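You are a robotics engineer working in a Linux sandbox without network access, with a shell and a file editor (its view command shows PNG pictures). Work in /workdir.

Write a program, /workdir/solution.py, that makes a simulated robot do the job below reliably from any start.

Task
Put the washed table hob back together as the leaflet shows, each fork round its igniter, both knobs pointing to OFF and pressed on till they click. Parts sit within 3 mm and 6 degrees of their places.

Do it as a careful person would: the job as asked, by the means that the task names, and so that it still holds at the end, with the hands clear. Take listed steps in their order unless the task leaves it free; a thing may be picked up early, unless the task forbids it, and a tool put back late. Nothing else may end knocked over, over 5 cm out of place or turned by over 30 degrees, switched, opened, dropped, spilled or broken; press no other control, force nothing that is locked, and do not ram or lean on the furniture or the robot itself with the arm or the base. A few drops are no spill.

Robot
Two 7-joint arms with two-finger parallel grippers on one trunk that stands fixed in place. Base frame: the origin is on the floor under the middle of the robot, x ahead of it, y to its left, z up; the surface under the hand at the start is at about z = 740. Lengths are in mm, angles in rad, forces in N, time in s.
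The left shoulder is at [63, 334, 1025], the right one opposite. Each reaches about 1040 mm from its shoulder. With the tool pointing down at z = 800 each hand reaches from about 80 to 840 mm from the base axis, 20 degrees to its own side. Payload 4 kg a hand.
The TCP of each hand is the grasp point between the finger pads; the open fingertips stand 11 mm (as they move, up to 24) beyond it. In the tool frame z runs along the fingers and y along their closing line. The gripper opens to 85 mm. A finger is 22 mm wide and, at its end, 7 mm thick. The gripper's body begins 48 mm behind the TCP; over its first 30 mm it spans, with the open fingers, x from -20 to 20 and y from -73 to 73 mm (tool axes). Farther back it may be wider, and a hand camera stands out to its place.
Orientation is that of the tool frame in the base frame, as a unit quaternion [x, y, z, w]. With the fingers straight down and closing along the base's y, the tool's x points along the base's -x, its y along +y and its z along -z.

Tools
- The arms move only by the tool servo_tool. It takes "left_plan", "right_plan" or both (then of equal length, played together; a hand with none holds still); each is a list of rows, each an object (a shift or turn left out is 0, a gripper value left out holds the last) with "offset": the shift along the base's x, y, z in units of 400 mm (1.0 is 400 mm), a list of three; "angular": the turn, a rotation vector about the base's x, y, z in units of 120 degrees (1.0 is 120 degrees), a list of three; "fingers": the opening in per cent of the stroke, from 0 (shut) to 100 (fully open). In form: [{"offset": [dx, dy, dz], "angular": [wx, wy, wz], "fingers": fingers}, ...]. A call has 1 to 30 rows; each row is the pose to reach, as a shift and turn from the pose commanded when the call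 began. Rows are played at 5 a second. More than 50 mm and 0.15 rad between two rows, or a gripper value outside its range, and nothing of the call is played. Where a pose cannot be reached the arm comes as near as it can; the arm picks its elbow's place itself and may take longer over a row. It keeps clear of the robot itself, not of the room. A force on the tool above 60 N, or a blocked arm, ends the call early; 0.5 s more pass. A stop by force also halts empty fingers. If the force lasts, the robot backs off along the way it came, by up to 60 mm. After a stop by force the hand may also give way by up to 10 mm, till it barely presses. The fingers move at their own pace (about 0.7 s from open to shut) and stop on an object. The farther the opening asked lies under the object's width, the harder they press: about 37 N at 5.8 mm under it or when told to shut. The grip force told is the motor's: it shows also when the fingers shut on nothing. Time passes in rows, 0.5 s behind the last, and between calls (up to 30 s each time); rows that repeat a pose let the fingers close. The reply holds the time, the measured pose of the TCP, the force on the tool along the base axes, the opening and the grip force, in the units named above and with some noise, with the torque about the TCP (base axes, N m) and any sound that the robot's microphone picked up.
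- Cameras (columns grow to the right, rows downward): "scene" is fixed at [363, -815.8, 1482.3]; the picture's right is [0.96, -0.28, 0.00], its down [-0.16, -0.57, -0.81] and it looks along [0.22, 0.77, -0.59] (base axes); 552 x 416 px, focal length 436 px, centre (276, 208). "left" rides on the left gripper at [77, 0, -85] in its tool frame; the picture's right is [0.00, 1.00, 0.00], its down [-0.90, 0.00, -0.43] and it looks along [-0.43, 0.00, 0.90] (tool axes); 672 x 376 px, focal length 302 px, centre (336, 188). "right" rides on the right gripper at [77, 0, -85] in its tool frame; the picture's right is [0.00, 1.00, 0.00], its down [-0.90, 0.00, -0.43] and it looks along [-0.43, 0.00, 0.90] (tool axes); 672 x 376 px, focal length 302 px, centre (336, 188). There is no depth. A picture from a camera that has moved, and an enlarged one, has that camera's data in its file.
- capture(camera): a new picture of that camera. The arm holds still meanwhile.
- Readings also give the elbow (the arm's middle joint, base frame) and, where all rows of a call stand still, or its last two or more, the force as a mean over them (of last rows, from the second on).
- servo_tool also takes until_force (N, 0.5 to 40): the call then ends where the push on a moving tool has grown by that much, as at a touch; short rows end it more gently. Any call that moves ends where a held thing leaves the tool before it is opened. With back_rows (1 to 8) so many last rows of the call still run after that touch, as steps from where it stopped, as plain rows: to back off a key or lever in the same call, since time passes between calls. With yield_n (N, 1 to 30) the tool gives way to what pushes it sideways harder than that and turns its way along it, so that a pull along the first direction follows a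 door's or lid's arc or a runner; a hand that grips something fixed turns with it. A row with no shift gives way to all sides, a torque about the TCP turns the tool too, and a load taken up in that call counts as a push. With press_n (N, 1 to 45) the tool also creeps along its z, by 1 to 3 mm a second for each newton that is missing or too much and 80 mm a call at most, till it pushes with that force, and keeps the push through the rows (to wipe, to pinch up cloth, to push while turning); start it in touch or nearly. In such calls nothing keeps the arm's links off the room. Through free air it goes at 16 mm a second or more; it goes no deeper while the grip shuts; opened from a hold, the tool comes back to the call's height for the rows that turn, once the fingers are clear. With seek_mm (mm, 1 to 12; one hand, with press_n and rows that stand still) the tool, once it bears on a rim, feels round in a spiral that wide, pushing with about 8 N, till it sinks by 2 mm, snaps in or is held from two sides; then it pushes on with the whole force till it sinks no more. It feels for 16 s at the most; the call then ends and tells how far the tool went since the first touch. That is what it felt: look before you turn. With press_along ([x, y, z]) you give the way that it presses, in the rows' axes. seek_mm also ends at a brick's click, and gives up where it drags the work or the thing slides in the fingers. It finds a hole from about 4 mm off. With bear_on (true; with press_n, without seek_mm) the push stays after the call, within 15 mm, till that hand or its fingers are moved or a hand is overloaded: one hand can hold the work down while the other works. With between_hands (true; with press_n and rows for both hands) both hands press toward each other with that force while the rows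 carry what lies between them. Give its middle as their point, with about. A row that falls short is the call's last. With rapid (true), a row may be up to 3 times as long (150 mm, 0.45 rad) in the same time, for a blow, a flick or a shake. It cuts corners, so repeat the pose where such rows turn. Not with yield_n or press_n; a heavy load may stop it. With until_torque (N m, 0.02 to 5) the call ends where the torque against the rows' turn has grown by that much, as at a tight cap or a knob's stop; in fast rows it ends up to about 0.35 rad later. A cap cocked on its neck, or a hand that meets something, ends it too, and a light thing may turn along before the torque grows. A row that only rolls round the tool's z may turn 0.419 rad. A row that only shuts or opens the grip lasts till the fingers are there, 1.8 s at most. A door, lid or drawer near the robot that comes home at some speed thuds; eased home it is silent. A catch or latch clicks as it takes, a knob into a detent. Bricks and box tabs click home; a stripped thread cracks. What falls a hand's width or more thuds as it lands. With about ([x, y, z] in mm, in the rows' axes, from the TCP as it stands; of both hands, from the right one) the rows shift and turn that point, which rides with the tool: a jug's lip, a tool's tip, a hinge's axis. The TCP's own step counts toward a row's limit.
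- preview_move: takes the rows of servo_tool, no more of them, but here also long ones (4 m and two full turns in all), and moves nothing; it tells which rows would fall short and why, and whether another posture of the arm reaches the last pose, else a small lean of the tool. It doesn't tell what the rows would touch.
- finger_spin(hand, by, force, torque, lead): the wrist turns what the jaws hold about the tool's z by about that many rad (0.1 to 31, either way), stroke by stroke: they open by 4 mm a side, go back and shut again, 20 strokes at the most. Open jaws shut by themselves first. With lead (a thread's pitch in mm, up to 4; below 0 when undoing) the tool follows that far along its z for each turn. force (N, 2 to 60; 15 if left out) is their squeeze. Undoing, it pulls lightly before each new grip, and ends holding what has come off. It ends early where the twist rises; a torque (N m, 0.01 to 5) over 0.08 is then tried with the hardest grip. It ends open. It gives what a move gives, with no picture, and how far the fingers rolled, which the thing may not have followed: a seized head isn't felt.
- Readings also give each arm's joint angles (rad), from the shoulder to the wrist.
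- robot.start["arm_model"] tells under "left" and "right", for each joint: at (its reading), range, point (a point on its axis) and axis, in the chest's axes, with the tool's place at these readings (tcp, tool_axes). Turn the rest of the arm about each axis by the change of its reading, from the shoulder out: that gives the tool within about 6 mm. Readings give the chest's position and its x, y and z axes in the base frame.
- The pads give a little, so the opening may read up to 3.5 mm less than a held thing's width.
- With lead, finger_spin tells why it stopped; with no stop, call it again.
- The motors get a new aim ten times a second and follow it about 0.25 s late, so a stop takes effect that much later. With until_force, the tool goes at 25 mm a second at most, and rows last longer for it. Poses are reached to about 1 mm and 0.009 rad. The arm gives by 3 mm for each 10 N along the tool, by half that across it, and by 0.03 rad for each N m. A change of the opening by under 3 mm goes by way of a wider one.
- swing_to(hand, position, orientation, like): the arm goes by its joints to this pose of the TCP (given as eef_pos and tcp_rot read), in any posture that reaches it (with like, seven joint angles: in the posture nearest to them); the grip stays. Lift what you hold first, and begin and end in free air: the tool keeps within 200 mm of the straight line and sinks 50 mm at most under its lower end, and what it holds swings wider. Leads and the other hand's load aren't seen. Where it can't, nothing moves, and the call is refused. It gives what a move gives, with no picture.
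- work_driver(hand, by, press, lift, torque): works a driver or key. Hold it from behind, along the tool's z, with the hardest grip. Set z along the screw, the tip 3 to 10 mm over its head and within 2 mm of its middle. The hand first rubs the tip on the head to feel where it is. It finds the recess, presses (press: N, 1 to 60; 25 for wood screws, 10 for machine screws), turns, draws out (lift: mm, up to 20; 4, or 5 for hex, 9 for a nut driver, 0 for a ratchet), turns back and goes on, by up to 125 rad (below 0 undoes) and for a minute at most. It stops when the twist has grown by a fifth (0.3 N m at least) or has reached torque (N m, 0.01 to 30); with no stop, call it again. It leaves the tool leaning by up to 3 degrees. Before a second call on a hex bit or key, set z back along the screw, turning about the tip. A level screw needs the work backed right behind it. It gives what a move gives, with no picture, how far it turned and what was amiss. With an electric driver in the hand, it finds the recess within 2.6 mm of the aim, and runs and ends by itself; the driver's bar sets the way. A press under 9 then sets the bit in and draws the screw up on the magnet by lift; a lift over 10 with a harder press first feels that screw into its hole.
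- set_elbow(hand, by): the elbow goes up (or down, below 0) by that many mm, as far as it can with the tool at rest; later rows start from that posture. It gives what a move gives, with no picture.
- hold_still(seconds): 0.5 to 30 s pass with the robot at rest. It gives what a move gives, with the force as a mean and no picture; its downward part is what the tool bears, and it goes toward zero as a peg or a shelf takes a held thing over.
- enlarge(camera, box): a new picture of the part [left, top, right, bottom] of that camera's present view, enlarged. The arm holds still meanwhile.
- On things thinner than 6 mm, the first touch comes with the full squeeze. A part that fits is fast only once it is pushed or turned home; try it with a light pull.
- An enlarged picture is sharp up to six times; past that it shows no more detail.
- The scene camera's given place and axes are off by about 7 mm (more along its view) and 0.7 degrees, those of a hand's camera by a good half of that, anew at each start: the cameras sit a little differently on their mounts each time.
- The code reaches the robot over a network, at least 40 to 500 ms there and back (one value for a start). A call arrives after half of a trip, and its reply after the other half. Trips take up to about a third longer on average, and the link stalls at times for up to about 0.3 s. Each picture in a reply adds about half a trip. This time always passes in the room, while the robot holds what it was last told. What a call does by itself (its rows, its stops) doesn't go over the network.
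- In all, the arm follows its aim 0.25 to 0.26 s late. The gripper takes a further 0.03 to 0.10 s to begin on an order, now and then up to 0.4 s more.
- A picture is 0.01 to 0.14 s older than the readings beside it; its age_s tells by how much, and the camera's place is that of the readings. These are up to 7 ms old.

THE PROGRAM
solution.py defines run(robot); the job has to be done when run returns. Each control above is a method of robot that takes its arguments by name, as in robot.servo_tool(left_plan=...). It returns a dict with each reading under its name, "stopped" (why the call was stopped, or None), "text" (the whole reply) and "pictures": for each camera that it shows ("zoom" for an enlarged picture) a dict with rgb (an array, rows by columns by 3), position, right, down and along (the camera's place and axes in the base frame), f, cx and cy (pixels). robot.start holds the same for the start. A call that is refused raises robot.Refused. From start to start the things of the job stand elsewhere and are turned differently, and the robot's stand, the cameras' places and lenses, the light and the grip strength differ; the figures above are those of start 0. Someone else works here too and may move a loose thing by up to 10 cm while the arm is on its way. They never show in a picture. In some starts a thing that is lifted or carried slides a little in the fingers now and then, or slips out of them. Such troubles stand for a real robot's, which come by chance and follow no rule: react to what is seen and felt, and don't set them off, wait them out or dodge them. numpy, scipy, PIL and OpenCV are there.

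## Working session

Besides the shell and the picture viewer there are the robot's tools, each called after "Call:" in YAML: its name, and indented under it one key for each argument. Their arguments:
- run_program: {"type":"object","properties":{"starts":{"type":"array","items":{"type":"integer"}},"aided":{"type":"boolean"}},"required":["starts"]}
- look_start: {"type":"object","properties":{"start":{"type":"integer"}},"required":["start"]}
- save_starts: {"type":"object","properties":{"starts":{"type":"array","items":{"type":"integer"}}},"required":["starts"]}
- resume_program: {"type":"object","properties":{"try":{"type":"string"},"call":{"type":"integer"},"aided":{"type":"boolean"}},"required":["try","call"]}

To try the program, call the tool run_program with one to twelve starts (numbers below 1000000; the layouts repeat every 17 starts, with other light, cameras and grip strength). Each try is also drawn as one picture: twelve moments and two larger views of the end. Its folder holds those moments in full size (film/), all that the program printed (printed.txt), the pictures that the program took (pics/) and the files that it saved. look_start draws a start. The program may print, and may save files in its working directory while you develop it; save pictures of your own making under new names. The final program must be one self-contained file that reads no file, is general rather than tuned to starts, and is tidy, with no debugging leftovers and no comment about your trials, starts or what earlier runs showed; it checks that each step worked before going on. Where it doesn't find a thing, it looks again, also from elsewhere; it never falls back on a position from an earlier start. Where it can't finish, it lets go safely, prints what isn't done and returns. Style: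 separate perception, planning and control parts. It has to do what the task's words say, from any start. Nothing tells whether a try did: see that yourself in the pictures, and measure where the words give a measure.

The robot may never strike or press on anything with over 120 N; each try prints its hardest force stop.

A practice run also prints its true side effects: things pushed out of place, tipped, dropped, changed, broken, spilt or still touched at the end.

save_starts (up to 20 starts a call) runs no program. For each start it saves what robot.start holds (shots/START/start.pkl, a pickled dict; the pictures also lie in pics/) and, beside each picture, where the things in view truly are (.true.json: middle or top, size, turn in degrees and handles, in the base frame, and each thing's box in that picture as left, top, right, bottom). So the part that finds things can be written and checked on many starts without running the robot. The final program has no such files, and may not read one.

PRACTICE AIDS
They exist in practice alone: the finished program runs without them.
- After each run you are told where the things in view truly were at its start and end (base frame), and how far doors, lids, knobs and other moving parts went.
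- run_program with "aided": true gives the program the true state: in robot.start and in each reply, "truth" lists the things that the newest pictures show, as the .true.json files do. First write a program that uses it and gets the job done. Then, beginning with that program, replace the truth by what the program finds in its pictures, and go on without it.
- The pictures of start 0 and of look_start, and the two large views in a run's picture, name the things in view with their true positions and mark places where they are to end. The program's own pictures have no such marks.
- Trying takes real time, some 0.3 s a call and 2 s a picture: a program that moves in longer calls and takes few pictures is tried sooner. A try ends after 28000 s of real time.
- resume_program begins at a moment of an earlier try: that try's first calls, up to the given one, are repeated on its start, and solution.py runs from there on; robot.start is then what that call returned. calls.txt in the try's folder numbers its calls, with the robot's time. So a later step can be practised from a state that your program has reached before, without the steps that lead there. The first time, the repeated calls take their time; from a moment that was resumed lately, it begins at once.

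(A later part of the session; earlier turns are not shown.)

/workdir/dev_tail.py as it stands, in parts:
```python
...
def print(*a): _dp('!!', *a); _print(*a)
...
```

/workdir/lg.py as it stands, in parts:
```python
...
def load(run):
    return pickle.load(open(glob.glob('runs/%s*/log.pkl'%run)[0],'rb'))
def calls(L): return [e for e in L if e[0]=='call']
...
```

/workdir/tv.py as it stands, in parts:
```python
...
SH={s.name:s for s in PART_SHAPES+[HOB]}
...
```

```bash
cd /workdir && cat src/d_planning.py src/e_control.py
```

```text
# ======================================================================================
# Planning: which arm takes a part in which grip, and the way through the air
# ======================================================================================

SHOULDERS = {'left': np.array([60.0, 330.0, 1025.0]), 'right': np.array([60.0, -330.0, 1025.0])}
UPPER_ARM, FOREARM, WRIST_TO_TCP = 421.0, 314.0, 309.5


def hand_pose(position, yaw=0.0, lean=0.0, roll=0.0):
    """The tool pointing down, with its camera toward `yaw` and its fingertips leaning that way by `lean`."""
    turn = Rotation.from_euler('ZYX', [yaw, -lean, roll], degrees=True)
    return pose(position, rotation=turn.as_matrix() * (1, -1, -1))


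def bearing(side, position):
    offset = np.asarray(position) - SHOULDERS[side]
    return np.degrees(np.arctan2(offset[..., 1], offset[..., 0]))


def excess(value, limit, scale):
    return (np.maximum(value - limit, 0) / scale) ** 2


def posture_cost(side, tools, rise=50.0):
    """How awkward these tool poses, and those up to `rise` above them, are for the arm. Infinite out of reach."""
    fingers = tools[:, :3, 2]
    wrist = tools[:, :3, 3] - WRIST_TO_TCP * fingers - SHOULDERS[side]
    near, far = np.linalg.norm(wrist, axis=1), np.linalg.norm(wrist + (0, 0, rise), axis=1)
    outward = wrist * (1, 1, 0) / np.linalg.norm(wrist[:, :2], axis=1, keepdims=True)
    sideways = np.cross((0, 0, 1), outward)
    opening = np.arccos(np.clip((UPPER_ARM ** 2 + near ** 2 - FOREARM ** 2) / (2 * UPPER_ARM * near), -1, 1))
    elevation = (np.arcsin(wrist[:, 2] / near) + opening)[:, None]
    forearm = (wrist - UPPER_ARM * (np.cos(elevation) * outward + np.sin(elevation) * (0, 0, 1))) / FOREARM
    hinge = np.cross(forearm, fingers)
    bend = np.degrees(np.arcsin(np.clip((hinge * sideways).sum(1), -1, 1)))
    last_joint = np.degrees(np.abs(np.arctan2((hinge * tools[:, :3, 0]).sum(1), -(hinge * tools[:, :3, 1]).sum(1))))
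    yaw = np.degrees(np.arctan2(tools[:, 1, 0], tools[:, 0, 0]))
    twist = np.maximum(last_joint, np.abs(wrap(yaw - bearing(side, tools[:, :3, 3]))))
    cost = excess(far, 695, 15) + excess(-near, -300, 25) + excess(-bend, -18, 10) + excess(twist, 120, 25) + (twist / 200) ** 2
    return np.where((far < 727) & (near > 255) & (bend > 3) & (twist < 166), cost, np.inf)


def hand_points(width):
    """Points on the underside of the fingers, the gripper's body and the camera, in the tool frame."""
    tip, gap = fingertip_reach(width), width / 2
    points = [(x, side * (gap + y), tip - up) for x in np.linspace(-11, 11, 5) for side in (-1, 1)
              for y, up in ((0, 0), (7, 0), (12, 15), (15, 30), (23, 40), (30, 48))]
    for x_span, y_span, z in (((-20, 20), (-73, 73), -48), ((-58, -35), (-30, 30), -73), ((62, 95), (-18, 18), -68)):
        points += [(x, y, z) for x in np.linspace(*x_span, 4) for y in np.linspace(*y_span, int(np.ptp(y_span) / 11) + 1)]
    return np.array(points)


def underside_points(shape):
    """Points that fill the underside of a part, in its own frame."""
    radius = max(shape.radius, 40 if shape.kind == 'head' else 0)
    return np.vstack([circle(r, 0)[::3, :3] for r in np.linspace(radius, 5, int(radius / 15) + 1)])


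def gaps(thing, points):
    """For each solid of a thing: how far beside it the points are, and how far above its top."""
    for kind, frame, size in thing.shape.solids:
        x, y, z = np.moveaxis(transform(inverse(thing.place @ frame), points), -1, 0)
        spans = [(np.hypot(x, y), *size[:2])] if kind == 'tube' else [(x, *size[:2]), (y, *size[2:4])]
        yield np.sqrt(sum((value - np.clip(value, low, high)) ** 2 for value, low, high in spans)), z - size[-1]


def placed_points(tools, points):
    return np.einsum('nij,mj->nmi', tools[:, :3, :3], points) + tools[:, None, :3, 3]


def crowding_cost(tools, width, things):
    """How close the hand comes to the things when it is lowered to these poses. Infinite where it touches one."""
    points, cost = placed_points(tools, hand_points(width)), np.zeros(len(tools))
    for thing in things:
        if np.linalg.norm(tools[:, :2, 3] - thing.place[:2, 3], axis=1).min() < thing.shape.radius + 130:
            room = np.min([np.hypot(beside, np.maximum(above, 0)).min(1) for beside, above in gaps(thing, points)], axis=0)
            cost += np.where(room < 1.5, np.inf, excess(-room, -14, 6))
    return cost


def lift_needed(tools, points, things, margin):
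    """How far each tool pose has to rise for the points on it to pass over the table and the things."""
    points = placed_points(tools, points)
    lift = TABLE_Z + margin - points[..., 2].min(1)
    for thing in things:
        for beside, above in gaps(thing, points):
            lift = np.maximum(lift, np.where(beside < margin, margin - above, -np.inf).max(1))
    return np.maximum(lift, 0)


@dataclass(eq=False)
class Grip:
    tool: np.ndarray        # the tool's pose in the part's frame
    width: float            # the opening on the part
    cost: float


def grips(shape):
    """The ways to hold a part. The fingertips always stay above its underside."""
    def grip(point, yaw, width, lean=0, roll=0, cost=0.0):
        lowest_corner = 11 * np.sin(np.radians(abs(lean)))
        pad = 0 if shape is PAN else 4
        tool = hand_pose(np.add(point, (0, 0, lowest_corner + pad)), yaw, lean, roll) @ pose((0, 0, pad - fingertip_reach(width)))
        return Grip(tool, width, cost + (lean / 14) ** 2 * (2 if lean < 0 else 1))

    leans = (0, 5, 10, 15, 20)
    if shape is PAN:
        return [grip((59.6, 0, 0), -90 * side, 35.5, roll=4 * side) for side in (-1, 1)]
    if shape is SUPPORT:
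        return [grip((68, 0, 37), 180, 6.6, lean) for lean in (*leans, 25, 30)]
    if shape is KNOB:
        return [grip((0, 0, 14.5), yaw, 11.9, lean) for yaw in (0, 180) for lean in (-20, -10, *leans, 25, 30)]
    if shape.kind == 'head':
        return [grip((0, 0, 6), yaw + skew, 2 * shape.radius, lean, cost=(skew / 40) ** 2)
                for yaw in (0, 180) for skew in (0, -15, 15, -30, 30) for lean in (-10, *leans)]
    return [grip((0, 0, 2 if shape.kind == 'ring' else 4), 0, 2 * shape.radius, lean) for lean in leans]


APPROACH_GAP = {'pan': 11, 'head': 18, 'ring': 18, 'cover': 18, 'support': 22, 'knob': 18}
RELEASE_GAP = {'pan': 9, 'head': 12, 'ring': 12, 'cover': 12, 'support': 14, 'knob': 12}


@dataclass(eq=False)
class Transfer:
    side: str
    grip: Grip
    start: np.ndarray       # the part's pose where it is taken, turned so that the grip applies
    end: np.ndarray         # and where it is set down
    cost: float


class Planner:
    def __init__(self):
        self.failed = []    # (side, tool pose) of attempts that went wrong; others are tried first

    def best_turns(self, side, shape, place, gap, things, near=None):
        """For each grip: the cost and the pose of the best of the part's equivalent turns at this place."""
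        choices = grips(shape)
        turns = np.array([place @ pose(yaw=yaw) for yaw in np.arange(0, 360, shape.period or 15)])
        tools = np.concatenate([turns @ grip.tool for grip in choices])
        cost = posture_cost(side, tools)
        usable = np.isfinite(cost)
        if usable.any():
            raised = pose((0, 0, 14 if shape is PAN else 0)) @ tools[usable]
            cost[usable] += crowding_cost(raised, choices[0].width + gap, things)
        for failed_side, failed in self.failed:
            cost += 3 * (failed_side == side) * (self.difference(tools, failed) < 25)
        if near is not None:
            cost += np.minimum(self.difference(tools, near) / 15, 1.5) if near is not False else 1.5
        cost = cost.reshape(len(choices), -1)
        return cost.min(1), turns[cost.argmin(1)]

    @staticmethod
    def difference(tools, other):
        return (np.linalg.norm(tools[:, :3, 3] - other[:3, 3], axis=1)
                + 40 * np.linalg.norm(tools[:, :3, :3] - other[:3, :3], axis=(1, 2)))

    def direct(self, shape, start, end, things, hovering=None):
        """The best transfer in one grip, or None. `hovering` is a transfer for which an arm already waits."""
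        best = None
        for side in SHOULDERS:
            near = hovering and (hovering.side == side and hovering.start @ hovering.grip.tool)
            taking, starts = self.best_turns(side, shape, start, APPROACH_GAP[shape.kind], things, near)
            if np.isfinite(taking).any():
                setting, ends = self.best_turns(side, shape, end, RELEASE_GAP[shape.kind], things)
                for grip, cost, first, last in zip(grips(shape), taking + setting, starts, ends):
                    if cost + grip.cost < (best.cost if best else np.inf):
                        best = Transfer(side, grip, first, last, cost + grip.cost)
        return best

    def free_spots(self, shape, things):
        """Some spots on the table, apart from each other, with room for the part and the fingers."""
        spots = np.mgrid[340:620:20, -260:640:20, TABLE_Z:TABLE_Z + 1].reshape(3, -1).T
        room = np.min([beside for thing in things for beside, _ in gaps(thing, spots)], axis=0) - shape.radius
        room = np.minimum(room, spots[:, 0] - 270 - shape.radius)
        chosen = []
        for index in np.argsort(np.abs(spots[:, 1]) / 20 - np.minimum(room, 45)):
            if room[index] > 12 and all(np.linalg.norm(spots[index] - spot) > 90 for spot in chosen):
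                chosen.append(spots[index])
        return chosen[:8]

    def route(self, shape, start, end, things, hovering=None):
        """The next transfer toward the end: straight there, or first to a spot from which it goes better.

        Gives the transfer, or None, and whether it is the last one.
        """
        best = self.direct(shape, start, end, things, hovering)
        total, last = best.cost if best else np.inf, True
        if total > DETOUR_COST:
            yaws = np.arange(0, shape.period, 45) if shape.period > 45 else [0]
            for spot, yaw in itertools.product(self.free_spots(shape, things), yaws):
                second = self.direct(shape, pose(spot, yaw), end, things)
                if second and second.cost + DETOUR_COST < total:
                    first = self.direct(shape, start, pose(spot, yaw), things, hovering)
                    if first and first.cost + second.cost + DETOUR_COST < total:
                        best, total, last = first, first.cost + second.cost + DETOUR_COST, False
        return best, last


DETOUR_COST = 8.0


def polar(side, tool, twist_near=0.0):
    """A tool pose as bearing and distance from the shoulder, height, yaw against that bearing, lean and roll."""
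    yaw, pitch, roll = Rotation.from_matrix(tool[:3, :3] * (1, -1, -1)).as_euler('ZYX', degrees=True)
    azimuth = bearing(side, tool[:3, 3])
    distance = np.linalg.norm((tool[:3, 3] - SHOULDERS[side])[:2])
    return np.array([azimuth, distance, tool[2, 3], twist_near + wrap(yaw - azimuth - twist_near), -pitch, roll])


def from_polar(side, azimuth, distance, z, twist, lean, roll):
    return hand_pose(SHOULDERS[side] * (1, 1, 0) + distance * direction(azimuth) + (0, 0, z), azimuth + twist, lean, roll)


def air_path(side, start, twist, goal, points, things, floor, step):
    """Tool poses, one for each row, that lead over the things to the goal. `points` stay above `floor` on the way."""
    course = np.linspace(polar(side, start, twist), polar(side, goal), 41)
    tools = np.array([from_polar(side, *stop) for stop in course])
    from_ends = np.minimum(*(np.linalg.norm(tools[:, :2, 3] - end[:2, 3], axis=1) for end in (start, goal)))
    lift = np.maximum(lift_needed(tools, points, things, 12), floor - placed_points(tools, points)[..., 2].min(1) - excess(-from_ends, -40, 4))
    lift = ndimage.maximum_filter1d(lift + np.minimum(from_ends / 4, 10) * (lift > 0), 3)
    heights = course[:, 2] + lift
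    heights = np.minimum(np.maximum.accumulate(heights), np.maximum.accumulate(heights[::-1])[::-1])
    course = np.vstack([course[0], np.c_[course[:, :2], heights, course[:, 3:]], course[-1]])
    tools = np.array([from_polar(side, *stop) for stop in course])
    turns = Rotation.from_matrix(tools[1:, :3, :3] @ tools[:-1, :3, :3].transpose(0, 2, 1)).magnitude()
    shifts = np.linalg.norm(np.diff(tools[:, :3, 3], axis=0) * (1, 1, 1.6), axis=1)
    effort = np.r_[0, np.cumsum(np.maximum(shifts / step, turns / 0.135) + 1e-6)]
    marks = np.cumsum(np.r_[0.5, np.ones(int(effort[-1])), 0.5])
    stops = np.array([np.interp(marks / marks[-1] * effort[-1], effort, column) for column in course.T]).T
    return [from_polar(side, *stop) for stop in stops]


# ======================================================================================
# Control: one arm with its gripper and camera
# ======================================================================================

class Trouble(Exception):
    """A step did not go as it should."""


class Arm:
    def __init__(self, robot, side):
        self.robot, self.side = robot, side
        self.read(robot.start)
        self.aim = self.tool            # the commanded pose, from which the rows of a call count
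        self.offsets = []               # of the camera's stated place against the hand's
        self.correction = np.eye(4)
        self.views = [self.view(robot.start['pictures'][side])]
        self.table = table_colour(self.views[0])
        self.parked = False

    def read(self, reply):
        turn = Rotation.from_quat(reply[self.side + '_tcp_rot'])
        self.tool = pose(reply[self.side + '_eef_pos'], rotation=turn.as_matrix())
        self.width = reply[self.side + '_grip_width']
        self.force = np.array(reply[self.side + '_force'])
        last_joint = np.degrees(reply[self.side + '_joint angles'][6])
        self.twist = -last_joint if self.side == 'left' else last_joint
        self.heard = str(reply.get('heard') or '')

    def view(self, picture):
        tool = camera_pose(picture) @ inverse(CAMERA_MOUNT)
        self.offsets.append((tool - self.tool)[:3, 3])
        return View(picture, pose(-np.median(self.offsets, axis=0)) @ tool, self.width, self.correction)

    def look(self):
        return self.view(self.robot.capture(camera=self.side)['pictures'][self.side])

    def call(self, tools, width=None, **options):
        """Plays these tool poses, one to a row. Gives the reason if the call was stopped."""
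        motions = [motion(self.aim, tool) for tool in tools]
        rows = [{'offset': (step[:3] / 400).tolist(), 'angular': (step[3:] / 120).tolist()} for step in motions]
        if width is not None:
            rows[0]['fingers'] = float(np.clip(width / 0.85, 0, 100))
        self.parked = False
        try:
            reply = self.robot.servo_tool(**{self.side + '_plan': rows}, **options)
        except self.robot.Refused as refusal:
            raise Trouble(f'a move was refused ({refusal})')
        self.read(reply)
        stopped = reply['stopped']
        if not stopped:
            self.aim = tools[-1]
        elif "row's line" in stopped:
            way = motions[-1][:3]
            self.aim = pose(way * (way @ (self.tool - tools[-1])[:3, 3]) / (way @ way + 1e-9)) @ tools[-1]
        else:
            self.aim = self.tool
        return stopped

    def play(self, tools, width=None):
        """Plays any number of poses through free air, and comes to rest at the last."""
        goal = tools[-1]
        tools = [*tools, goal]
        while tools:
            count = next((index for index, tool in enumerate(tools) if index == 30 or gap(self.aim, tool)[1] > 165), len(tools))
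            stopped = self.call(tools[:count], width)
            if stopped:
                raise Trouble(stopped)
            tools = tools[count:]
        for _ in range(2):
            shift, turn = gap(self.tool, goal)
            if shift < 2.5 and turn < 1.2:
                return
            self.aim = self.tool
            self.call(straight(self.aim, goal, 30) + [goal])
        shift, turn = gap(self.tool, goal)
        if shift > 4 or turn > 2:
            self.aim = self.tool
            raise Trouble('the arm does not reach its pose')

    def move(self, *goals, step=30.0, width=None):
        """Goes straight through these poses."""
        self.play([tool for start, goal in zip((self.aim, *goals), goals) for tool in straight(start, goal, step)], width)

    def travel(self, goal, things, load=None, width=None):
        """Goes to a pose over all things. `load` are points on a held part, in the tool frame."""
        points = np.vstack([hand_points(self.width), hand_points(width or self.width)] + ([] if load is None else [load]))
        step = 46 if load is None else 36
        self.play(air_path(self.side, self.aim, self.twist, goal, points, things, TABLE_Z + 72, step), width)

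    def lower(self, goal, force):
        """Goes slowly toward a pose and stops at a touch. Tells whether it touched."""
        stopped = self.call(straight(self.aim, goal, 5)[:29] + [goal], until_force=force)
        if stopped and 'force' not in stopped:
            raise Trouble(stopped)
        return bool(stopped)

    def seek(self, force):
        """Feels round for the hole that the held part has just missed, and pushes it in."""
        self.call([self.aim] * 3, press_n=force, seek_mm=4, press_along=[0, 0, -1])

    def rise(self, height, step=25.0, width=None):
        self.move(pose((0, 0, height)) @ self.aim, step=step, width=width)

    def fingers(self, width):
        self.call([self.aim] * 2, width)
```

```bash
cd /workdir && cat src/f_job.py dev_tail.py
```

```text
# ======================================================================================
# The job
# ======================================================================================

@dataclass
class Step:
    """A step of the leaflet, done once for each burner."""
    shapes: dict            # the part's shape for each size of burner
    bases: tuple            # the kinds of things that it is centred on
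    height: float           # of its underside above the table when seated
    turn: float             # its heading against the hob's; None where that is free
    play: float             # how far from the middle of its bases it may sit
    push: float             # the force at which setting it down ends


def both(shape):
    return dict.fromkeys(BURNER_AT, shape)


LEAFLET = [Step(both(PAN), ('burner',), 50, None, 2.9, 5),
           Step(HEADS, ('burner',), 57, 180, 1.8, 7),
           Step(RINGS, ('head',), 76, None, 1.8, 7),
           Step(COVERS, ('ring',), 81, None, 2.0, 7),
           Step(both(SUPPORT), ('burner', 'pan'), 50, 45, 2.0, 10),
           Step(both(KNOB), ('spindle',), 52, 0, 1.8, 16)]


class Job:
    def __init__(self, robot):
        self.arms = {side: Arm(robot, side) for side in SHOULDERS}
        self.planner = Planner()
        self.parts = [Thing(shape) for step in LEAFLET for shape in step.shapes.values()]
        self.hob = []
        self.seated = {}    # (kind, size) -> the thing that is in its place on the hob

    def things(self, but=None):
        return [thing for thing in self.hob + self.parts if thing.place is not None and thing is not but]

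    def use(self, side):
        """Gives an arm, with the other one out of its way."""
        for arm in self.arms.values():
            if arm.side != side:
                self.park(arm)
        return self.arms[side]

    def park(self, arm):
        if not arm.parked:
            outward = np.sign(SHOULDERS[arm.side][1])
            arm.travel(hand_pose((350, 480 * outward, 990), 25 * outward), self.things())
            arm.parked = True

    def look_from(self, side, eye, yaw=0.0, lean=0.0):
        arm = self.use(side)
        goal = hand_pose(eye, yaw, lean) @ pose(-arm.mount[:3, 3])
        arm.travel(goal, self.things(), width=85)
        return arm.look()

    # ---- Finding things

    def loose_sightings(self, arm, view, level=TABLE_Z):
        """The parts in a view that are neither seated nor pictures on the leaflet behind the hob."""
        fixed = [thing for thing in self.things() if thing.fixed]
        sightings = []
        for fit in find_parts(view, arm.table, level, fixed):
            x, y, _ = transform(inverse(self.hob[0].place), fit.place[:3, 3])
            on_hob = -150 < x < 95 and abs(y) < 200
            behind = abs(y) < 250 and fit.place[0, 3] > self.hob[0].place[0, 3] + 170
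            taken = any(thing.shape is fit.shape and apart(thing.place, fit.place) < 25 for thing in fixed)
            if on_hob == (level > TABLE_Z) and not behind and not taken:
                sightings.append(fit)
        return sightings

    def assign(self, sightings):
        """Gives each part whose place is not known the best spot that no other part claims."""
        for part in self.parts:
            if part.place is None:
                free = [fit for fit in sightings if fit.shape is part.shape
                        and all(apart(fit.place, other.place) > 25 for other in self.things() if not other.fixed)]
                part.place = next(iter(best_spots(free, 1)), None)

    def survey(self):
        """Finds the hob and the parts, and how each camera sits on its mount."""
        for side, eye, lean in OVERVIEWS:
            if eye in FIRST_EYES or not self.hob:
                self.arms[side].views.append(self.look_from(side, eye, 0, lean))
                found = [place for arm in self.arms.values() for place in map(find_hob, arm.views[::-1]) if place is not None]
                self.hob = hob_things(found[0]) if found else []
        if not self.hob:
            raise Trouble('the hob was not found')
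        self.assign([fit for arm in self.arms.values() for view in arm.views for fit in self.loose_sightings(arm, view)])
        for side in ('right', 'left'):
            self.calibrate(self.arms[side])
        self.seated = dict(zip([(kind, size) for kind in ('burner', 'spindle') for size in BURNER_AT], self.hob[1:]))
        for part in self.parts:
            if part.place is None:
                self.search(part)

    def calibrate(self, arm):
        x, y, _ = self.hob[0].place[:3, 3]
        y = y + 100 if arm.side == 'left' else min(y - 100, 0)
        for shift in (0, -50, 50):
            yaw = bearing(arm.side, (x - 120, y + shift, 0))
            for back, aside, z, turn, lean in ((120, 0, 1040, 0, 35), (210, 80, 1010, 100, 0), (210, -80, 1010, -100, 0), (200, 0, 960, 0, 10)):
                arm.views.append(self.look_from(arm.side, (x - back, y + shift + aside, z), yaw + turn, lean))
            correction = calibrate(arm.views, self.things())
            if correction is not None:
                arm.correction, arm.views = correction, []
                return
        raise Trouble(f'the {arm.side} camera could not be calibrated')

    def search(self, part, near=None):
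        """Looks for a part: round the place where it was last, then over the whole table."""
        part.place, looks = None, []
        if near is not None:
            for (back, aside, z, turn, lean), side in itertools.product(NEAR_LOOKS, sorted(SHOULDERS, key=lambda side: self.arms[side].parked)):
                yaw = bearing(side, near[:3, 3]) + turn
                eye = np.r_[near[:2, 3], z] - back * direction(yaw) + aside * direction(yaw + 90)
                tool = hand_pose(eye, yaw, lean) @ pose(-self.arms[side].mount[:3, 3])
                if posture_cost(side, tool[None], 0)[0] < 8 and len(looks) < 3:
                    looks.append((side, eye, yaw, lean))
        for side, eye, yaw, lean in looks + [(side, eye, 0, lean) for side, eye, lean in OVERVIEWS]:
            view = self.look_from(side, eye, yaw, lean)
            for level in (TABLE_Z, TABLE_Z + HOB_TOP):
                self.assign(self.loose_sightings(self.arms[side], view, level))
                if part.place is not None:
                    return
        raise Trouble(f'the {part.shape.name} was not found')

    # ---- Moving one part

    def seat_pose(self, step, size):
        middle = np.mean([self.seated[kind, size].place[:2, 3] for kind in step.bases], axis=0)
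        return pose(np.r_[middle, TABLE_Z + step.height], heading(self.hob[0].place) + (step.turn or 0))

    def approach(self, part, seat):
        """Brings a hand over the part and confirms its place from there. Gives the transfer, and whether it is the last."""
        hovering = None
        for _ in range(5):
            transfer, last = self.planner.route(part.shape, part.place, seat, self.things(part), hovering)
            if transfer is None:
                raise Trouble(f'the {part.shape.name} cannot be brought to its place')
            arm, grasp = self.use(transfer.side), transfer.start @ transfer.grip.tool
            if hovering and hovering.side == transfer.side and Planner.difference(grasp[None], hovering.start @ hovering.grip.tool) < 30:
                return transfer, last
            over = pose((0, 0, part.shape.height + 38)) @ grasp
            arm.travel(over, self.things(), width=transfer.grip.width + APPROACH_GAP[part.shape.kind])
            view = arm.look()
            fit = fit_lying(view, part.shape, part.place, 12, [thing for thing in self.things(part) if thing.fixed])
            if quality(fit) > 0.72 and fit.cover > 0.4 and looks_like(view, part.shape, fit.place, arm.table):
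                part.place, hovering = fit.place, transfer
            else:
                self.search(part, part.place)
                hovering = None
        raise Trouble(f'the place of the {part.shape.name} could not be confirmed')

    def take(self, arm, part, transfer):
        """Grips the part and lifts it a little. Gives its pose in the tool frame."""
        shape, grip = part.shape, transfer.grip
        grasp = transfer.start @ grip.tool
        tips = transform(grasp, (0, 0, fingertip_reach(grip.width)))[2] - part.place[2, 3]
        entry = pose((0, 0, shape.height - tips + 8)) @ grasp
        arm.move(pose((0, 0, arm.tool[2, 3] - grasp[2, 3] - 10)) @ grasp, entry)
        arm.settle(entry, 1.0)
        arm.lower(pose((0, 0, -5 if shape is PAN else 0)) @ grasp, 3.5)
        if arm.tool[2, 3] - grasp[2, 3] > (4 if shape is PAN else 2.5):
            raise Trouble('the fingers met something on the way down')
        arm.fingers(0)
        held = inverse(arm.tool) @ transfer.start
        held[1, 3] = inverse(grip.tool)[1, 3]
        closed = arm.width
        self.check_grip(arm, grip.width, 3.5)
        arm.rise(20, step=10)
        self.check_grip(arm, closed, 1.5)
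        return held

    @staticmethod
    def check_grip(arm, width, tolerance):
        if abs(arm.width - width) > tolerance:
            raise Trouble(f'the fingers are {arm.width:.1f} mm apart instead of {width:.1f}')

    def carry(self, arm, part, held, end):
        """Carries the part to where the camera sees both it and its place. Gives that view and its pose in the tool frame."""
        back = 0 if part.shape in (PAN, SUPPORT) else 28
        goal = end @ inverse(held)
        goal = pose(-back * direction(heading(goal))) @ goal
        load = transform(held, underside_points(part.shape))
        points = np.vstack([load, hand_points(arm.width)])
        lift = lift_needed(np.array([goal, end @ inverse(held)]), points, self.things(), 12).max()
        closed = arm.width
        arm.travel(pose((0, 0, max(lift, 26))) @ goal, self.things(), load)
        self.check_grip(arm, closed, 2.5)
        view = arm.look()
        fit = fit_held(view, part.shape, view.tool @ held)
        if quality(fit) > 0.6:
            held = inverse(view.tool) @ fit.place
        return view, held

    def sight_bases(self, view, step, size, part):
        """Measures the things that the part is centred on, as this arm sees them."""
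        for kind in step.bases:
            base = self.seated[kind, size]
            fit = fit_lying(view, base.shape, base.place, 3, [*self.things(base), part], turned=False)
            if quality(fit) > 0.65 and fit.cover > 0.25:
                base.place = fit.place

    def set_down(self, arm, part, held, end, push):
        """Lowers the part into its place till it bears there."""
        goal = end @ inverse(held)
        entry = pose((0, 0, 15)) @ goal
        arm.move(pose((0, 0, arm.tool[2, 3] - goal[2, 3])) @ goal, entry)
        arm.settle(entry, 0.5)
        arm.lower(pose((0, 0, -2 - 0.35 * push)) @ goal, push)
        return arm.tool[2, 3] - goal[2, 3]

    def let_go(self, arm, shape):
        arm.fingers(arm.width + RELEASE_GAP[shape.kind])
        arm.rise(shape.height + 35)

    def inspect(self, arm, part, step, size):
        """Tells from a picture whether the part sits in its place."""
        view = arm.look()
        self.sight_bases(view, step, size, part)
        seat = self.seat_pose(step, size)
        fit = fit_lying(view, part.shape, part.place, 6, self.things(part), turned=step.turn is None)
        free = refine(view, part.shape, fit.place, LOOSE, others=self.things(part))
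        turn = 0 if step.turn is None else wrap(heading(fit.place) - heading(seat), part.shape.period)
        part.place = fit.place
        return (quality(fit) > 0.6 and apart(fit.place, seat) < step.play and abs(turn) < 4.5
                and abs(free.place[2, 3] - seat[2, 3]) < 3 and tilt(free.place) < 3)

    def bring(self, part, step, size):
        """One go at moving the part: to its seat, or to a spot on the way. Tells whether it is seated."""
        transfer, last = self.approach(part, self.seat_pose(step, size))
        arm = self.arms[transfer.side]
        try:
            held = self.take(arm, part, transfer)
            part.place, aim = None, self.seat_pose(step, size)
            view, held = self.carry(arm, part, held, transfer.end)
            end = transfer.end
            if last:
                self.sight_bases(view, step, size, Thing(part.shape, view.tool @ held))
                end = pose((self.seat_pose(step, size) - aim)[:3, 3]) @ end
            short = self.set_down(arm, part, held, end, step.push if last else 5)
            if last and short > 2.5 and part.shape is not PAN:
                arm.seek(step.push)
            self.let_go(arm, part.shape)
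        except Trouble as trouble:
            print(f'{part.shape.name}: {trouble}; looking again')
            self.planner.failed.append((arm.side, transfer.start @ transfer.grip.tool))
            near = arm.tool
            self.let_go(arm, part.shape)
            self.search(part, near)
            return False
        part.place = end
        return last and self.inspect(arm, part, step, size)

    def choose(self, step, sizes):
        """The part and the burner to do next in a step: those of the easiest pairing."""
        def effort(part, size):
            transfer = self.planner.direct(part.shape, part.place, self.seat_pose(step, size), self.things(part))
            return (transfer.cost if transfer else 30) + apart(part.place, self.seat_pose(step, size)) / 200

        loose = [part for part in self.parts if not part.fixed and part.shape in step.shapes.values()]
        pairings = [list(zip(parts, sizes)) for parts in itertools.permutations(loose, len(sizes))
                    if all(part.shape is step.shapes[size] for part, size in zip(parts, sizes))]
        return min(pairings, key=lambda pairs: sum(effort(*pair) for pair in pairs))[0]

    def assemble(self):
        self.survey()
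        for step in LEAFLET:
            sizes = list(BURNER_AT)
            while sizes:
                part, size = self.choose(step, sizes)
                if not any(self.bring(part, step, size) for _ in range(8)):
                    raise Trouble(f'the {part.shape.name} could not be seated')
                part.fixed, self.seated[part.shape.kind, size] = True, part
                sizes.remove(size)


FIRST_EYES = [(560, 380, 1160), (620, 380, 1160), (560, -180, 1160), (620, -180, 1160)]
OVERVIEWS = [('left', (560, 380, 1160), 0), ('left', (620, 380, 1160), 28), ('right', (560, -180, 1160), 0), ('right', (620, -180, 1160), 28),
             ('left', (620, 130, 1160), 28), ('left', (560, 100, 1130), 0), ('left', (620, 540, 1130), 20), ('right', (620, -50, 1130), 28)]
NEAR_LOOKS = [(0, 0, 1070, 0, 25), (-110, 0, 1060, 0, 0), (-110, 0, 1060, 90, 0), (-110, 0, 1060, -90, 0), (100, 0, 1060, 0, 38)]


def run(robot):
    job = Job(robot)
    try:
        job.assemble()
    except Trouble as trouble:
        print(f'Stopped: {trouble}.')
    for arm in job.arms.values():
        job.park(arm)
    undone = [part.shape.name for part in job.parts if not part.fixed]
    print('Not done: ' + ', '.join(undone) if undone else 'The hob is put together.')


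# ---------------- development only
import pickle as _pk, time as _tm, traceback as _tb
_LOG = []
_TXT = []
_print = print
def _dp(*a): _TXT.append(' '.join(str(x) for x in a))
def print(*a): _dp('!!', *a); _print(*a)
class _Rec:
    def __init__(s, r): s._r = r; s.start = r.start; s.Refused = r.Refused; s.n = 0; s.t = 0; s.truth = {}
    def __getattr__(s, name):
        f = getattr(s._r, name)
        def g(**kw):
            r = f(**kw); s.n += 1; s.t = r.get('clock', s.t)
            rec = {k: v for k, v in r.items() if k not in ('pictures', 'text')}
            if 'pictures' in r and r['pictures']:
                rec['pictures'] = {c: dict(p, rgb=cv2.imencode('.png', p['rgb'])[1]) for c, p in r['pictures'].items()}
            _LOG.append(('call', s.n, name, kw, rec))
            opts = {k: v for k, v in kw.items() if not k.endswith('_plan')}
            if name == 'servo_tool' and (r.get('heard') or (r['stopped'] and 'until_force' not in opts) or 'press_n' in opts):
                _dp('     call', s.n, opts, 'stopped:', r['stopped'], 'heard:', r.get('heard'), r['text'][-400:] if 'press_n' in opts else '')
            return r
        return g
def _pp(p):
    return 'None' if p is None else '(%.1f %.1f %.1f h%.1f t%.1f)' % (*p[:3, 3], heading(p), tilt(p))
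_R = [None]; _depth = [0]; _show = [False]
def _wrapf(name):
    f = globals()[name]
    def g(view, shape, place, *a, **k):
        _depth[0] += 1
        try: r = f(view, shape, place, *a, **k)
        finally: _depth[0] -= 1
        if _depth[0] == 0 and _show[0]:
            d = (r.place - place)[:3, 3]; ax = view.tool[:3, :3] if name == 'fit_held' else np.eye(3)
            rv = Rotation.from_matrix(r.place[:3, :3] @ place[:3, :3].T).as_rotvec(degrees=True)
            _dp('   #%d %-9s %-17s q%.2f c%.2f d[%.1f %.1f %.1f] r[%.1f %.1f %.1f] %s' % (_R[0].n, name, shape.name, quality(r), r.cover, *(d @ ax), *(rv @ ax), _pp(r.place)))
            oth = k.get('others', a[1] if name == 'fit_lying' and len(a) > 1 else ())
            _LOG.append(('fit', _R[0].n, name, shape.name, place, r.place, r.score, view.tool, view.width, inverse(view.stated) @ view.camera, [(o.shape.name, o.place) for o in oth]))
        return r
    globals()[name] = g
for _n in ('fit_lying', 'fit_held', 'refine'): _wrapf(_n)
def _quiet(obj, name):
    f = getattr(obj, name)
    def g(*a, **k):
        old = _show[0]; _show[0] = False
        try: return f(*a, **k)
        finally: _show[0] = old
    setattr(obj, name, g)
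_quiet(Job, 'survey'); _quiet(Job, 'search')
def _after(obj, name, fn):
    f = getattr(obj, name)
    def g(*a, **k):
        r = f(*a, **k); fn(r, *a, **k); return r
    setattr(obj, name, g)
def _tr(r, job, part, seat):
    t, last = r; a = polar(t.side, t.start @ t.grip.tool); b = polar(t.side, t.end @ t.grip.tool)
    _dp('%.0fs %s %s last=%s cost %.1f lean %.0f from az%.0f d%.0f tw%.0f to az%.0f d%.0f tw%.0f' % (_R[0].t, part.shape.name, t.side, last, t.cost, a[4], a[0], a[1], a[3], b[0], b[1], b[3]))
_after(Job, 'approach', _tr)
_after(Job, 'take', lambda r, job, arm, part, t: _dp('   #%d took w%.1f F%s held-nominal %s' % (_R[0].n, arm.width, arm.force, (r - inverse(t.grip.tool))[:3, 3].round(1))))
_after(Job, 'set_down', lambda r, job, arm, part, held, end, *a: _dp('   #%d set_down short %.1f off %s F%s' % (_R[0].n, r, (arm.tool @ held - end)[:2, 3].round(1), arm.force)))
_after(Job, 'inspect', lambda r, job, arm, part, step, size: _dp('   => seated', r, 'off', (part.place - job.seat_pose(step, size))[:2, 3].round(1)))
_after(Job, 'search', lambda r, job, part, *a: _dp('   #%d search' % _R[0].n, part.shape.name, _pp(part.place)))
_after(Job, 'calibrate', lambda r, job, arm: _dp('%.0fs calib' % _R[0].t, arm.side, arm.correction[:3, 3].round(1), Rotation.from_matrix(arm.correction[:3, :3]).as_rotvec(degrees=True).round(2), _pp(job.hob[0].place)))
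_run = run
def run(robot):
    _LOG.clear(); _TXT.clear(); _R[0] = _Rec(robot); _show[0] = True; t0 = _tm.time()
    _LOG.append(('start', {k: v for k, v in robot.start.items() if k != 'pictures'}, {c: dict(p, rgb=cv2.imencode('.png', p['rgb'])[1]) for c, p in robot.start['pictures'].items()}))
    try: _run(_R[0])
    except Exception: print(_tb.format_exc())
    finally:
        _pk.dump(_LOG, open('log.pkl', 'wb')); print('robot %.0fs real %.0fs calls %d' % (_R[0].t, _tm.time() - t0, _R[0].n))
        open('dev.txt', 'w').write('\n'.join(_TXT) + '\n')
```

```bash
cd /workdir && cat x1.py && cat tp.py tv.py lg.py sf.py tr.py && ls runs
```

```text
def run(robot):
    np.set_printoptions(suppress=True, precision=1)
    job = Job(robot); T = robot.start['truth']
    side = 'left'; arm = job.use(side)
    def pan(r): return max([t for t in r['truth'] if t['name'] == 'drip pan'], key=lambda t: t['centre'][1])
    def see(): return pan(robot.hold_still(seconds=0.5))
    t = pan(robot.start)
    arm.travel(hand_pose((t['centre'][0] - 110, t['centre'][1], 950), 0), [], width=14)
    robot.capture(camera=side); t = see()
    out = []
    def trial(phi, roll, w, shake=True):
        nonlocal t
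        c = np.array(t['centre'], float); y0 = t['yaw']
        yaw = phi - 90                       # pinch at bearing phi from the centre; tool y = -(yaw+90) -> toward the centre
        zt = max((w / 2 + 7) * np.sin(np.radians(roll)), 2.0)
        s, co = np.sin(np.radians(roll)), np.cos(np.radians(roll))
        # outer pad 3 mm off the rim's edge (77.5, 8.5)
        rt = 77.5 + ((3 - w / 2) - (8.5 - zt) * s) / co
        tip = np.r_[c[:2], 740 + zt] + rt * direction(phi)
        at = lambda r: hand_pose(tip, yaw, 0, -r) @ pose((0, 0, -24.05))
        g = at(roll)
        arm.travel(pose((0, 0, 15)) @ g @ pose((0, 0, -15)), [], width=w)
        arm.move(g @ pose((0, 0, -13)))
        arm.lower(g @ pose((0, 0, 4)), 3); d = (arm.tool - g)[2, 3]; q = arm.aim
        arm.fingers(0); w0 = arm.width; F = arm.force; t0 = see()
        arm.rise(40, step=15); w1 = arm.width; t1 = see()
        arm.rise(55, step=20); w2 = arm.width; t2 = see()
        up = arm.aim
        lev = pose((0, 0, 95)) @ pose((q - g)[:3, 3]) @ at(38)
        arm.move(lev); t3 = see(); w3 = arm.width
        if len(out) % 3 == 0: robot.capture(camera=side)
        rel3 = transform(inverse(arm.tool), t3['centre'])
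        arm.play([pose(o) @ lev for o in ((0, 0, 35), (40, 0, 35), (80, 0, 35), (40, 0, 35), (0, 25, 35), (0, 0, 35), (0, 0, 0))])
        t4 = see(); w4 = arm.width; rel4 = transform(inverse(arm.tool), t4['centre'])
        arm.move(pose((0, 0, -80)) @ lev, step=20)
        arm.lower(pose((0, 0, -100)) @ lev, 5); t5 = see(); d5 = (arm.tool - lev)[2, 3] + 95
        arm.call([pose((0, 0, 1.5)) @ arm.aim] * 2, 9); arm.move(arm.aim @ pose((0, 0, -20))); t = see()
        print('roll', roll, 'ph %.0f' % ((phi - y0) % 22.5), 'touch %.1f' % d, 'w', w0, w1, w2, w3, w4, 'Fz', F[2], 'tilt', t0['tilt'], t1['tilt'], t2['tilt'], t3['tilt'], t4['tilt'], t5['tilt'],
              'rel', rel3, rel4 - rel3, 'down %.1f' % d5, np.array(t5['centre']) - c, np.array(t['centre']) - c, 'dyaw', t['yaw'] - y0)
        out.append(1)
    for roll, w in ((15, 14), (22, 12), (8, 16)):
        for phi in range(215, 237, 4):
            try: trial(phi, roll, w)
            except Trouble as e:
                print('roll', roll, 'trouble', e); arm.fingers(20); arm.rise(60); robot.capture(camera=side); t = see()
from tv import *
import json,glob,time,sys
def layout(i):
    T={}
    for f in glob.glob(f'shots/{i}/pics/*.true.json'):
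        for t in json.load(open(f))['things']:
            if t['name'] in SH: T[t['name'],tuple(t['centre'])]=t
    L=[tplace(t) for t in T.values()]
    hob=[p for s,p in L if s is HOB][0]
    return hob,[Thing(s,p) for s,p in L if s is not HOB]
SEAT={'pan':(50,0),'head':(57,180),'ring':(76,0),'cover':(81,0),'support':(50,45),'knob':(52,0)}
if __name__=='__main__':
  for i in range(17):
    hob,parts=layout(i); things=hob_things(hob)+parts; P=Planner(); t0=time.time(); out=f'{i:2d} n={len(parts)} '
    for kind,(z,turn) in SEAT.items():
        for size in ('large','small'):
            at=hob@(SPINDLE_AT if kind=='knob' else BURNER_AT)[size]; seat=pose(np.r_[at[:2,3],740+z],heading(hob)+turn)
            c=[t for t in parts if not t.fixed and t.shape.kind==kind and (size in t.shape.name or kind in('pan','support','knob'))]
            if not c: out+=' ?'; continue
            t=min(c,key=lambda t:apart(t.place,seat)) if kind=='knob' else max(c,key=lambda t:t.place[1,3]*np.sign(seat[1,3]-hob[1,3]))
            tr,last=P.route(t.shape,t.place,seat,[o for o in things if o is not t])
            if tr is None: out+=' |NONE'
            else: out+=' |%s%s%2.0f %4.1f'%('' if last else '*',tr.side[0],polar(tr.side,tr.end@tr.grip.tool)[4],tr.cost)
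            t.place=seat; t.fixed=True
    print(out,' %.1fs'%(time.time()-t0))
from sol import *
import pickle,mont
MOUNT=pose((76.83,0,-85.10),rotation=np.array([[0,1,0],[-0.9027,0,-0.4303],[-0.4303,0,0.9027]]).T)
SH={s.name:s for s in PART_SHAPES+[HOB]}
def mk(pic,w=85,corr=np.eye(4)): return View(pic,camera_pose(pic)@inverse(MOUNT),w,corr)
def tplace(t):
    s=SH[t['name']]; c=np.array(t['centre'],float); c[2]=t['foot_top_z'][0]; y=t['yaw']
    if s.kind=='head': c+=direction(y+90)*(40-s.radius)/2; y-=90
    if s.kind=='knob': y+=90
    if s.kind=='support': y+=45
    if s is HOB: y+=90; c+=17.7*direction(y)
    return s,pose(c,y)
def draw(view,fits,k=2,crop=None,mask=True,others=()):
    im=cv2.resize(np.uint8(view.rgb[...,::-1]),None,fx=k,fy=k,interpolation=cv2.INTER_CUBIC)
    if mask:
        cs,_=cv2.findContours(view.open,cv2.RETR_LIST,cv2.CHAIN_APPROX_SIMPLE)
        cv2.polylines(im,[c*k for c in cs],True,(255,0,255),1)
    allp=[]
    for s,p in fits:
        px=view.outline(s,p,others).pixels; allp+=list(px)
        for q in px: cv2.circle(im,(int((q[0]*k-.5)*16),int((q[1]*k-.5)*16)),12,(0,255,0),-1,cv2.LINE_AA,4)
    if crop and allp:
        a=np.array(allp); lo=np.maximum(a.min(0)-crop,0)*k; hi=(a.max(0)+crop)*k
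        im=im[int(lo[1]):int(hi[1]),int(lo[0]):int(hi[0])]
    return im
import pickle,glob,cv2,numpy as np
from sol import *
def load(run):
    return pickle.load(open(glob.glob('runs/%s*/log.pkl'%run)[0],'rb'))
def calls(L): return [e for e in L if e[0]=='call']
def pic(L,n):
    e=[e for e in L if e[0]=='call' and e[1]==n][0]; c,p=next(iter(e[4]['pictures'].items()))
    return dict(p,rgb=cv2.imdecode(p['rgb'],-1))
def fits(L,n=None): return [e for e in L if e[0]=='fit' and (n is None or e[1]==n)]
def view(L,n,old=False):
    f=fits(L,n)[0]; return View(pic(L,n),f[7],f[8],f[9])
def toolof(r,side): return pose(r[side+'_eef_pos'],rotation=Rotation.from_quat(r[side+'_tcp_rot']).as_matrix())
from lg import *
from tv import draw,SH
import mont,sys
SH.update({s.name:s for s in [*BURNERS.values(),SPINDLE]})
ims=[]
for a in sys.argv[2:]:
    run,n=a.split(':'); L=load(run); n=int(n); v=view(L,n); F=[f for f in fits(L,n) if f[2]!='refine']
    ims.append(draw(v,[(SH[f[3]],f[5]) for f in F],3,crop=25,mask=False))
mont.mont(ims,'v/a.png',int(sys.argv[1]),True,(640,520))
from lg import *
import sys
from tv import tplace
np.set_printoptions(suppress=True)
L=load(sys.argv[1]); lo,hi=int(sys.argv[2]),int(sys.argv[3]); key=sys.argv[4]; last=dict(L[0][1]); side='left'
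for e in calls(L):
    _,n,name,kw,r=e; last.update(r)
    if 'left_plan' in kw: side='left'
    if 'right_plan' in kw: side='right'
    if lo<=n<=hi:
        t=toolof(last,side); T=sorted([x for x in r.get('truth') or [] if key in x['name']],key=lambda x:np.linalg.norm(np.array(x['centre'])-t[:3,3]))[:1]
        print(n,name[:3],side[0],t[:3,3].round(1),'yaw %.0f'%heading(t),'w',last[side+'_grip_width'],'F',last[side+'_force'],[(tplace(x)[1][:3,3].round(1),x['yaw'],x['tilt'],x['foot_top_z'][1]) for x in T],{k:v for k,v in kw.items() if 'plan' not in k and k!='camera'},(r['stopped'] or '')[:70].replace('stopped in row','R'),r.get('heard') or '')
002_start1
003_start0
004_start0
005_start0
006_start0
007_start6
008_start6
009_start1
010_start3
010_start6
011_start6
012_start6
013_start1
014_start1
015_start6
016_start1
016_start10
016_start16
016_start2
016_start5
016_start8
017_start6
018_start0
018_start1
018_start12
018_start3
019_start1
019_start12
```

View /workdir/start0/pics/000_scene.png

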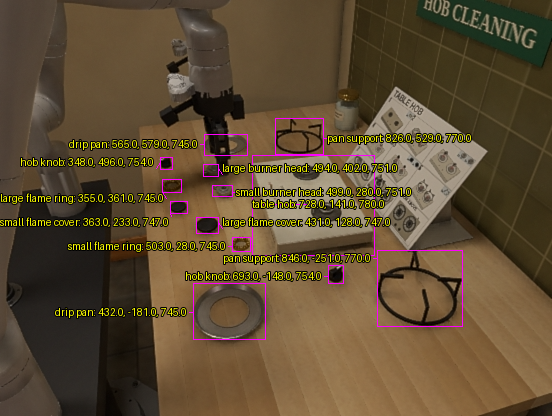

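```bash
cd /workdir && python3 - <<'E'
from lg import *
import collections, json
C=collections.Counter()
for run in ('017_start6','018_start0','018_start1','018_start12','018_start3'):
    L=load(run)
    for e in calls(L):
        r=e[4]
        if r.get('heard'): C[run,e[2],str(r['heard']),str({k:v for k,v in e[3].items() if 'plan' not in k})]+=1
for k,v in C.items(): print(v,k)
from tv import SH
for i in range(17):
    T={}
    for f in glob.glob(f'shots/{i}/pics/*.true.json'):
        for t in json.load(open(f))['things']:
            if t['name'] not in SH: T[t['name']]=(t['centre'],t.get('size'))
    print(i,T)
E
```

```text
1 ('017_start6', 'servo_tool', 'snap', "{'press_n': 16, 'seek_mm': 4, 'press_along': [0, 0, -1]}")
1 ('017_start6', 'servo_tool', 'snap', "{'until_force': 16}")
2 ('018_start0', 'servo_tool', 'snap', "{'until_force': 16}")
1 ('018_start3', 'servo_tool', 'snap', "{'press_n': 16, 'seek_mm': 4, 'press_along': [0, 0, -1]}")
1 ('018_start3', 'servo_tool', 'snap', "{'until_force': 16}")
0 {}
1 {}
2 {}
3 {}
4 {}
5 {}
6 {}
7 {}
8 {}
9 {}
10 {}
11 {}
12 {}
13 {}
14 {}
15 {}
16 {}
```

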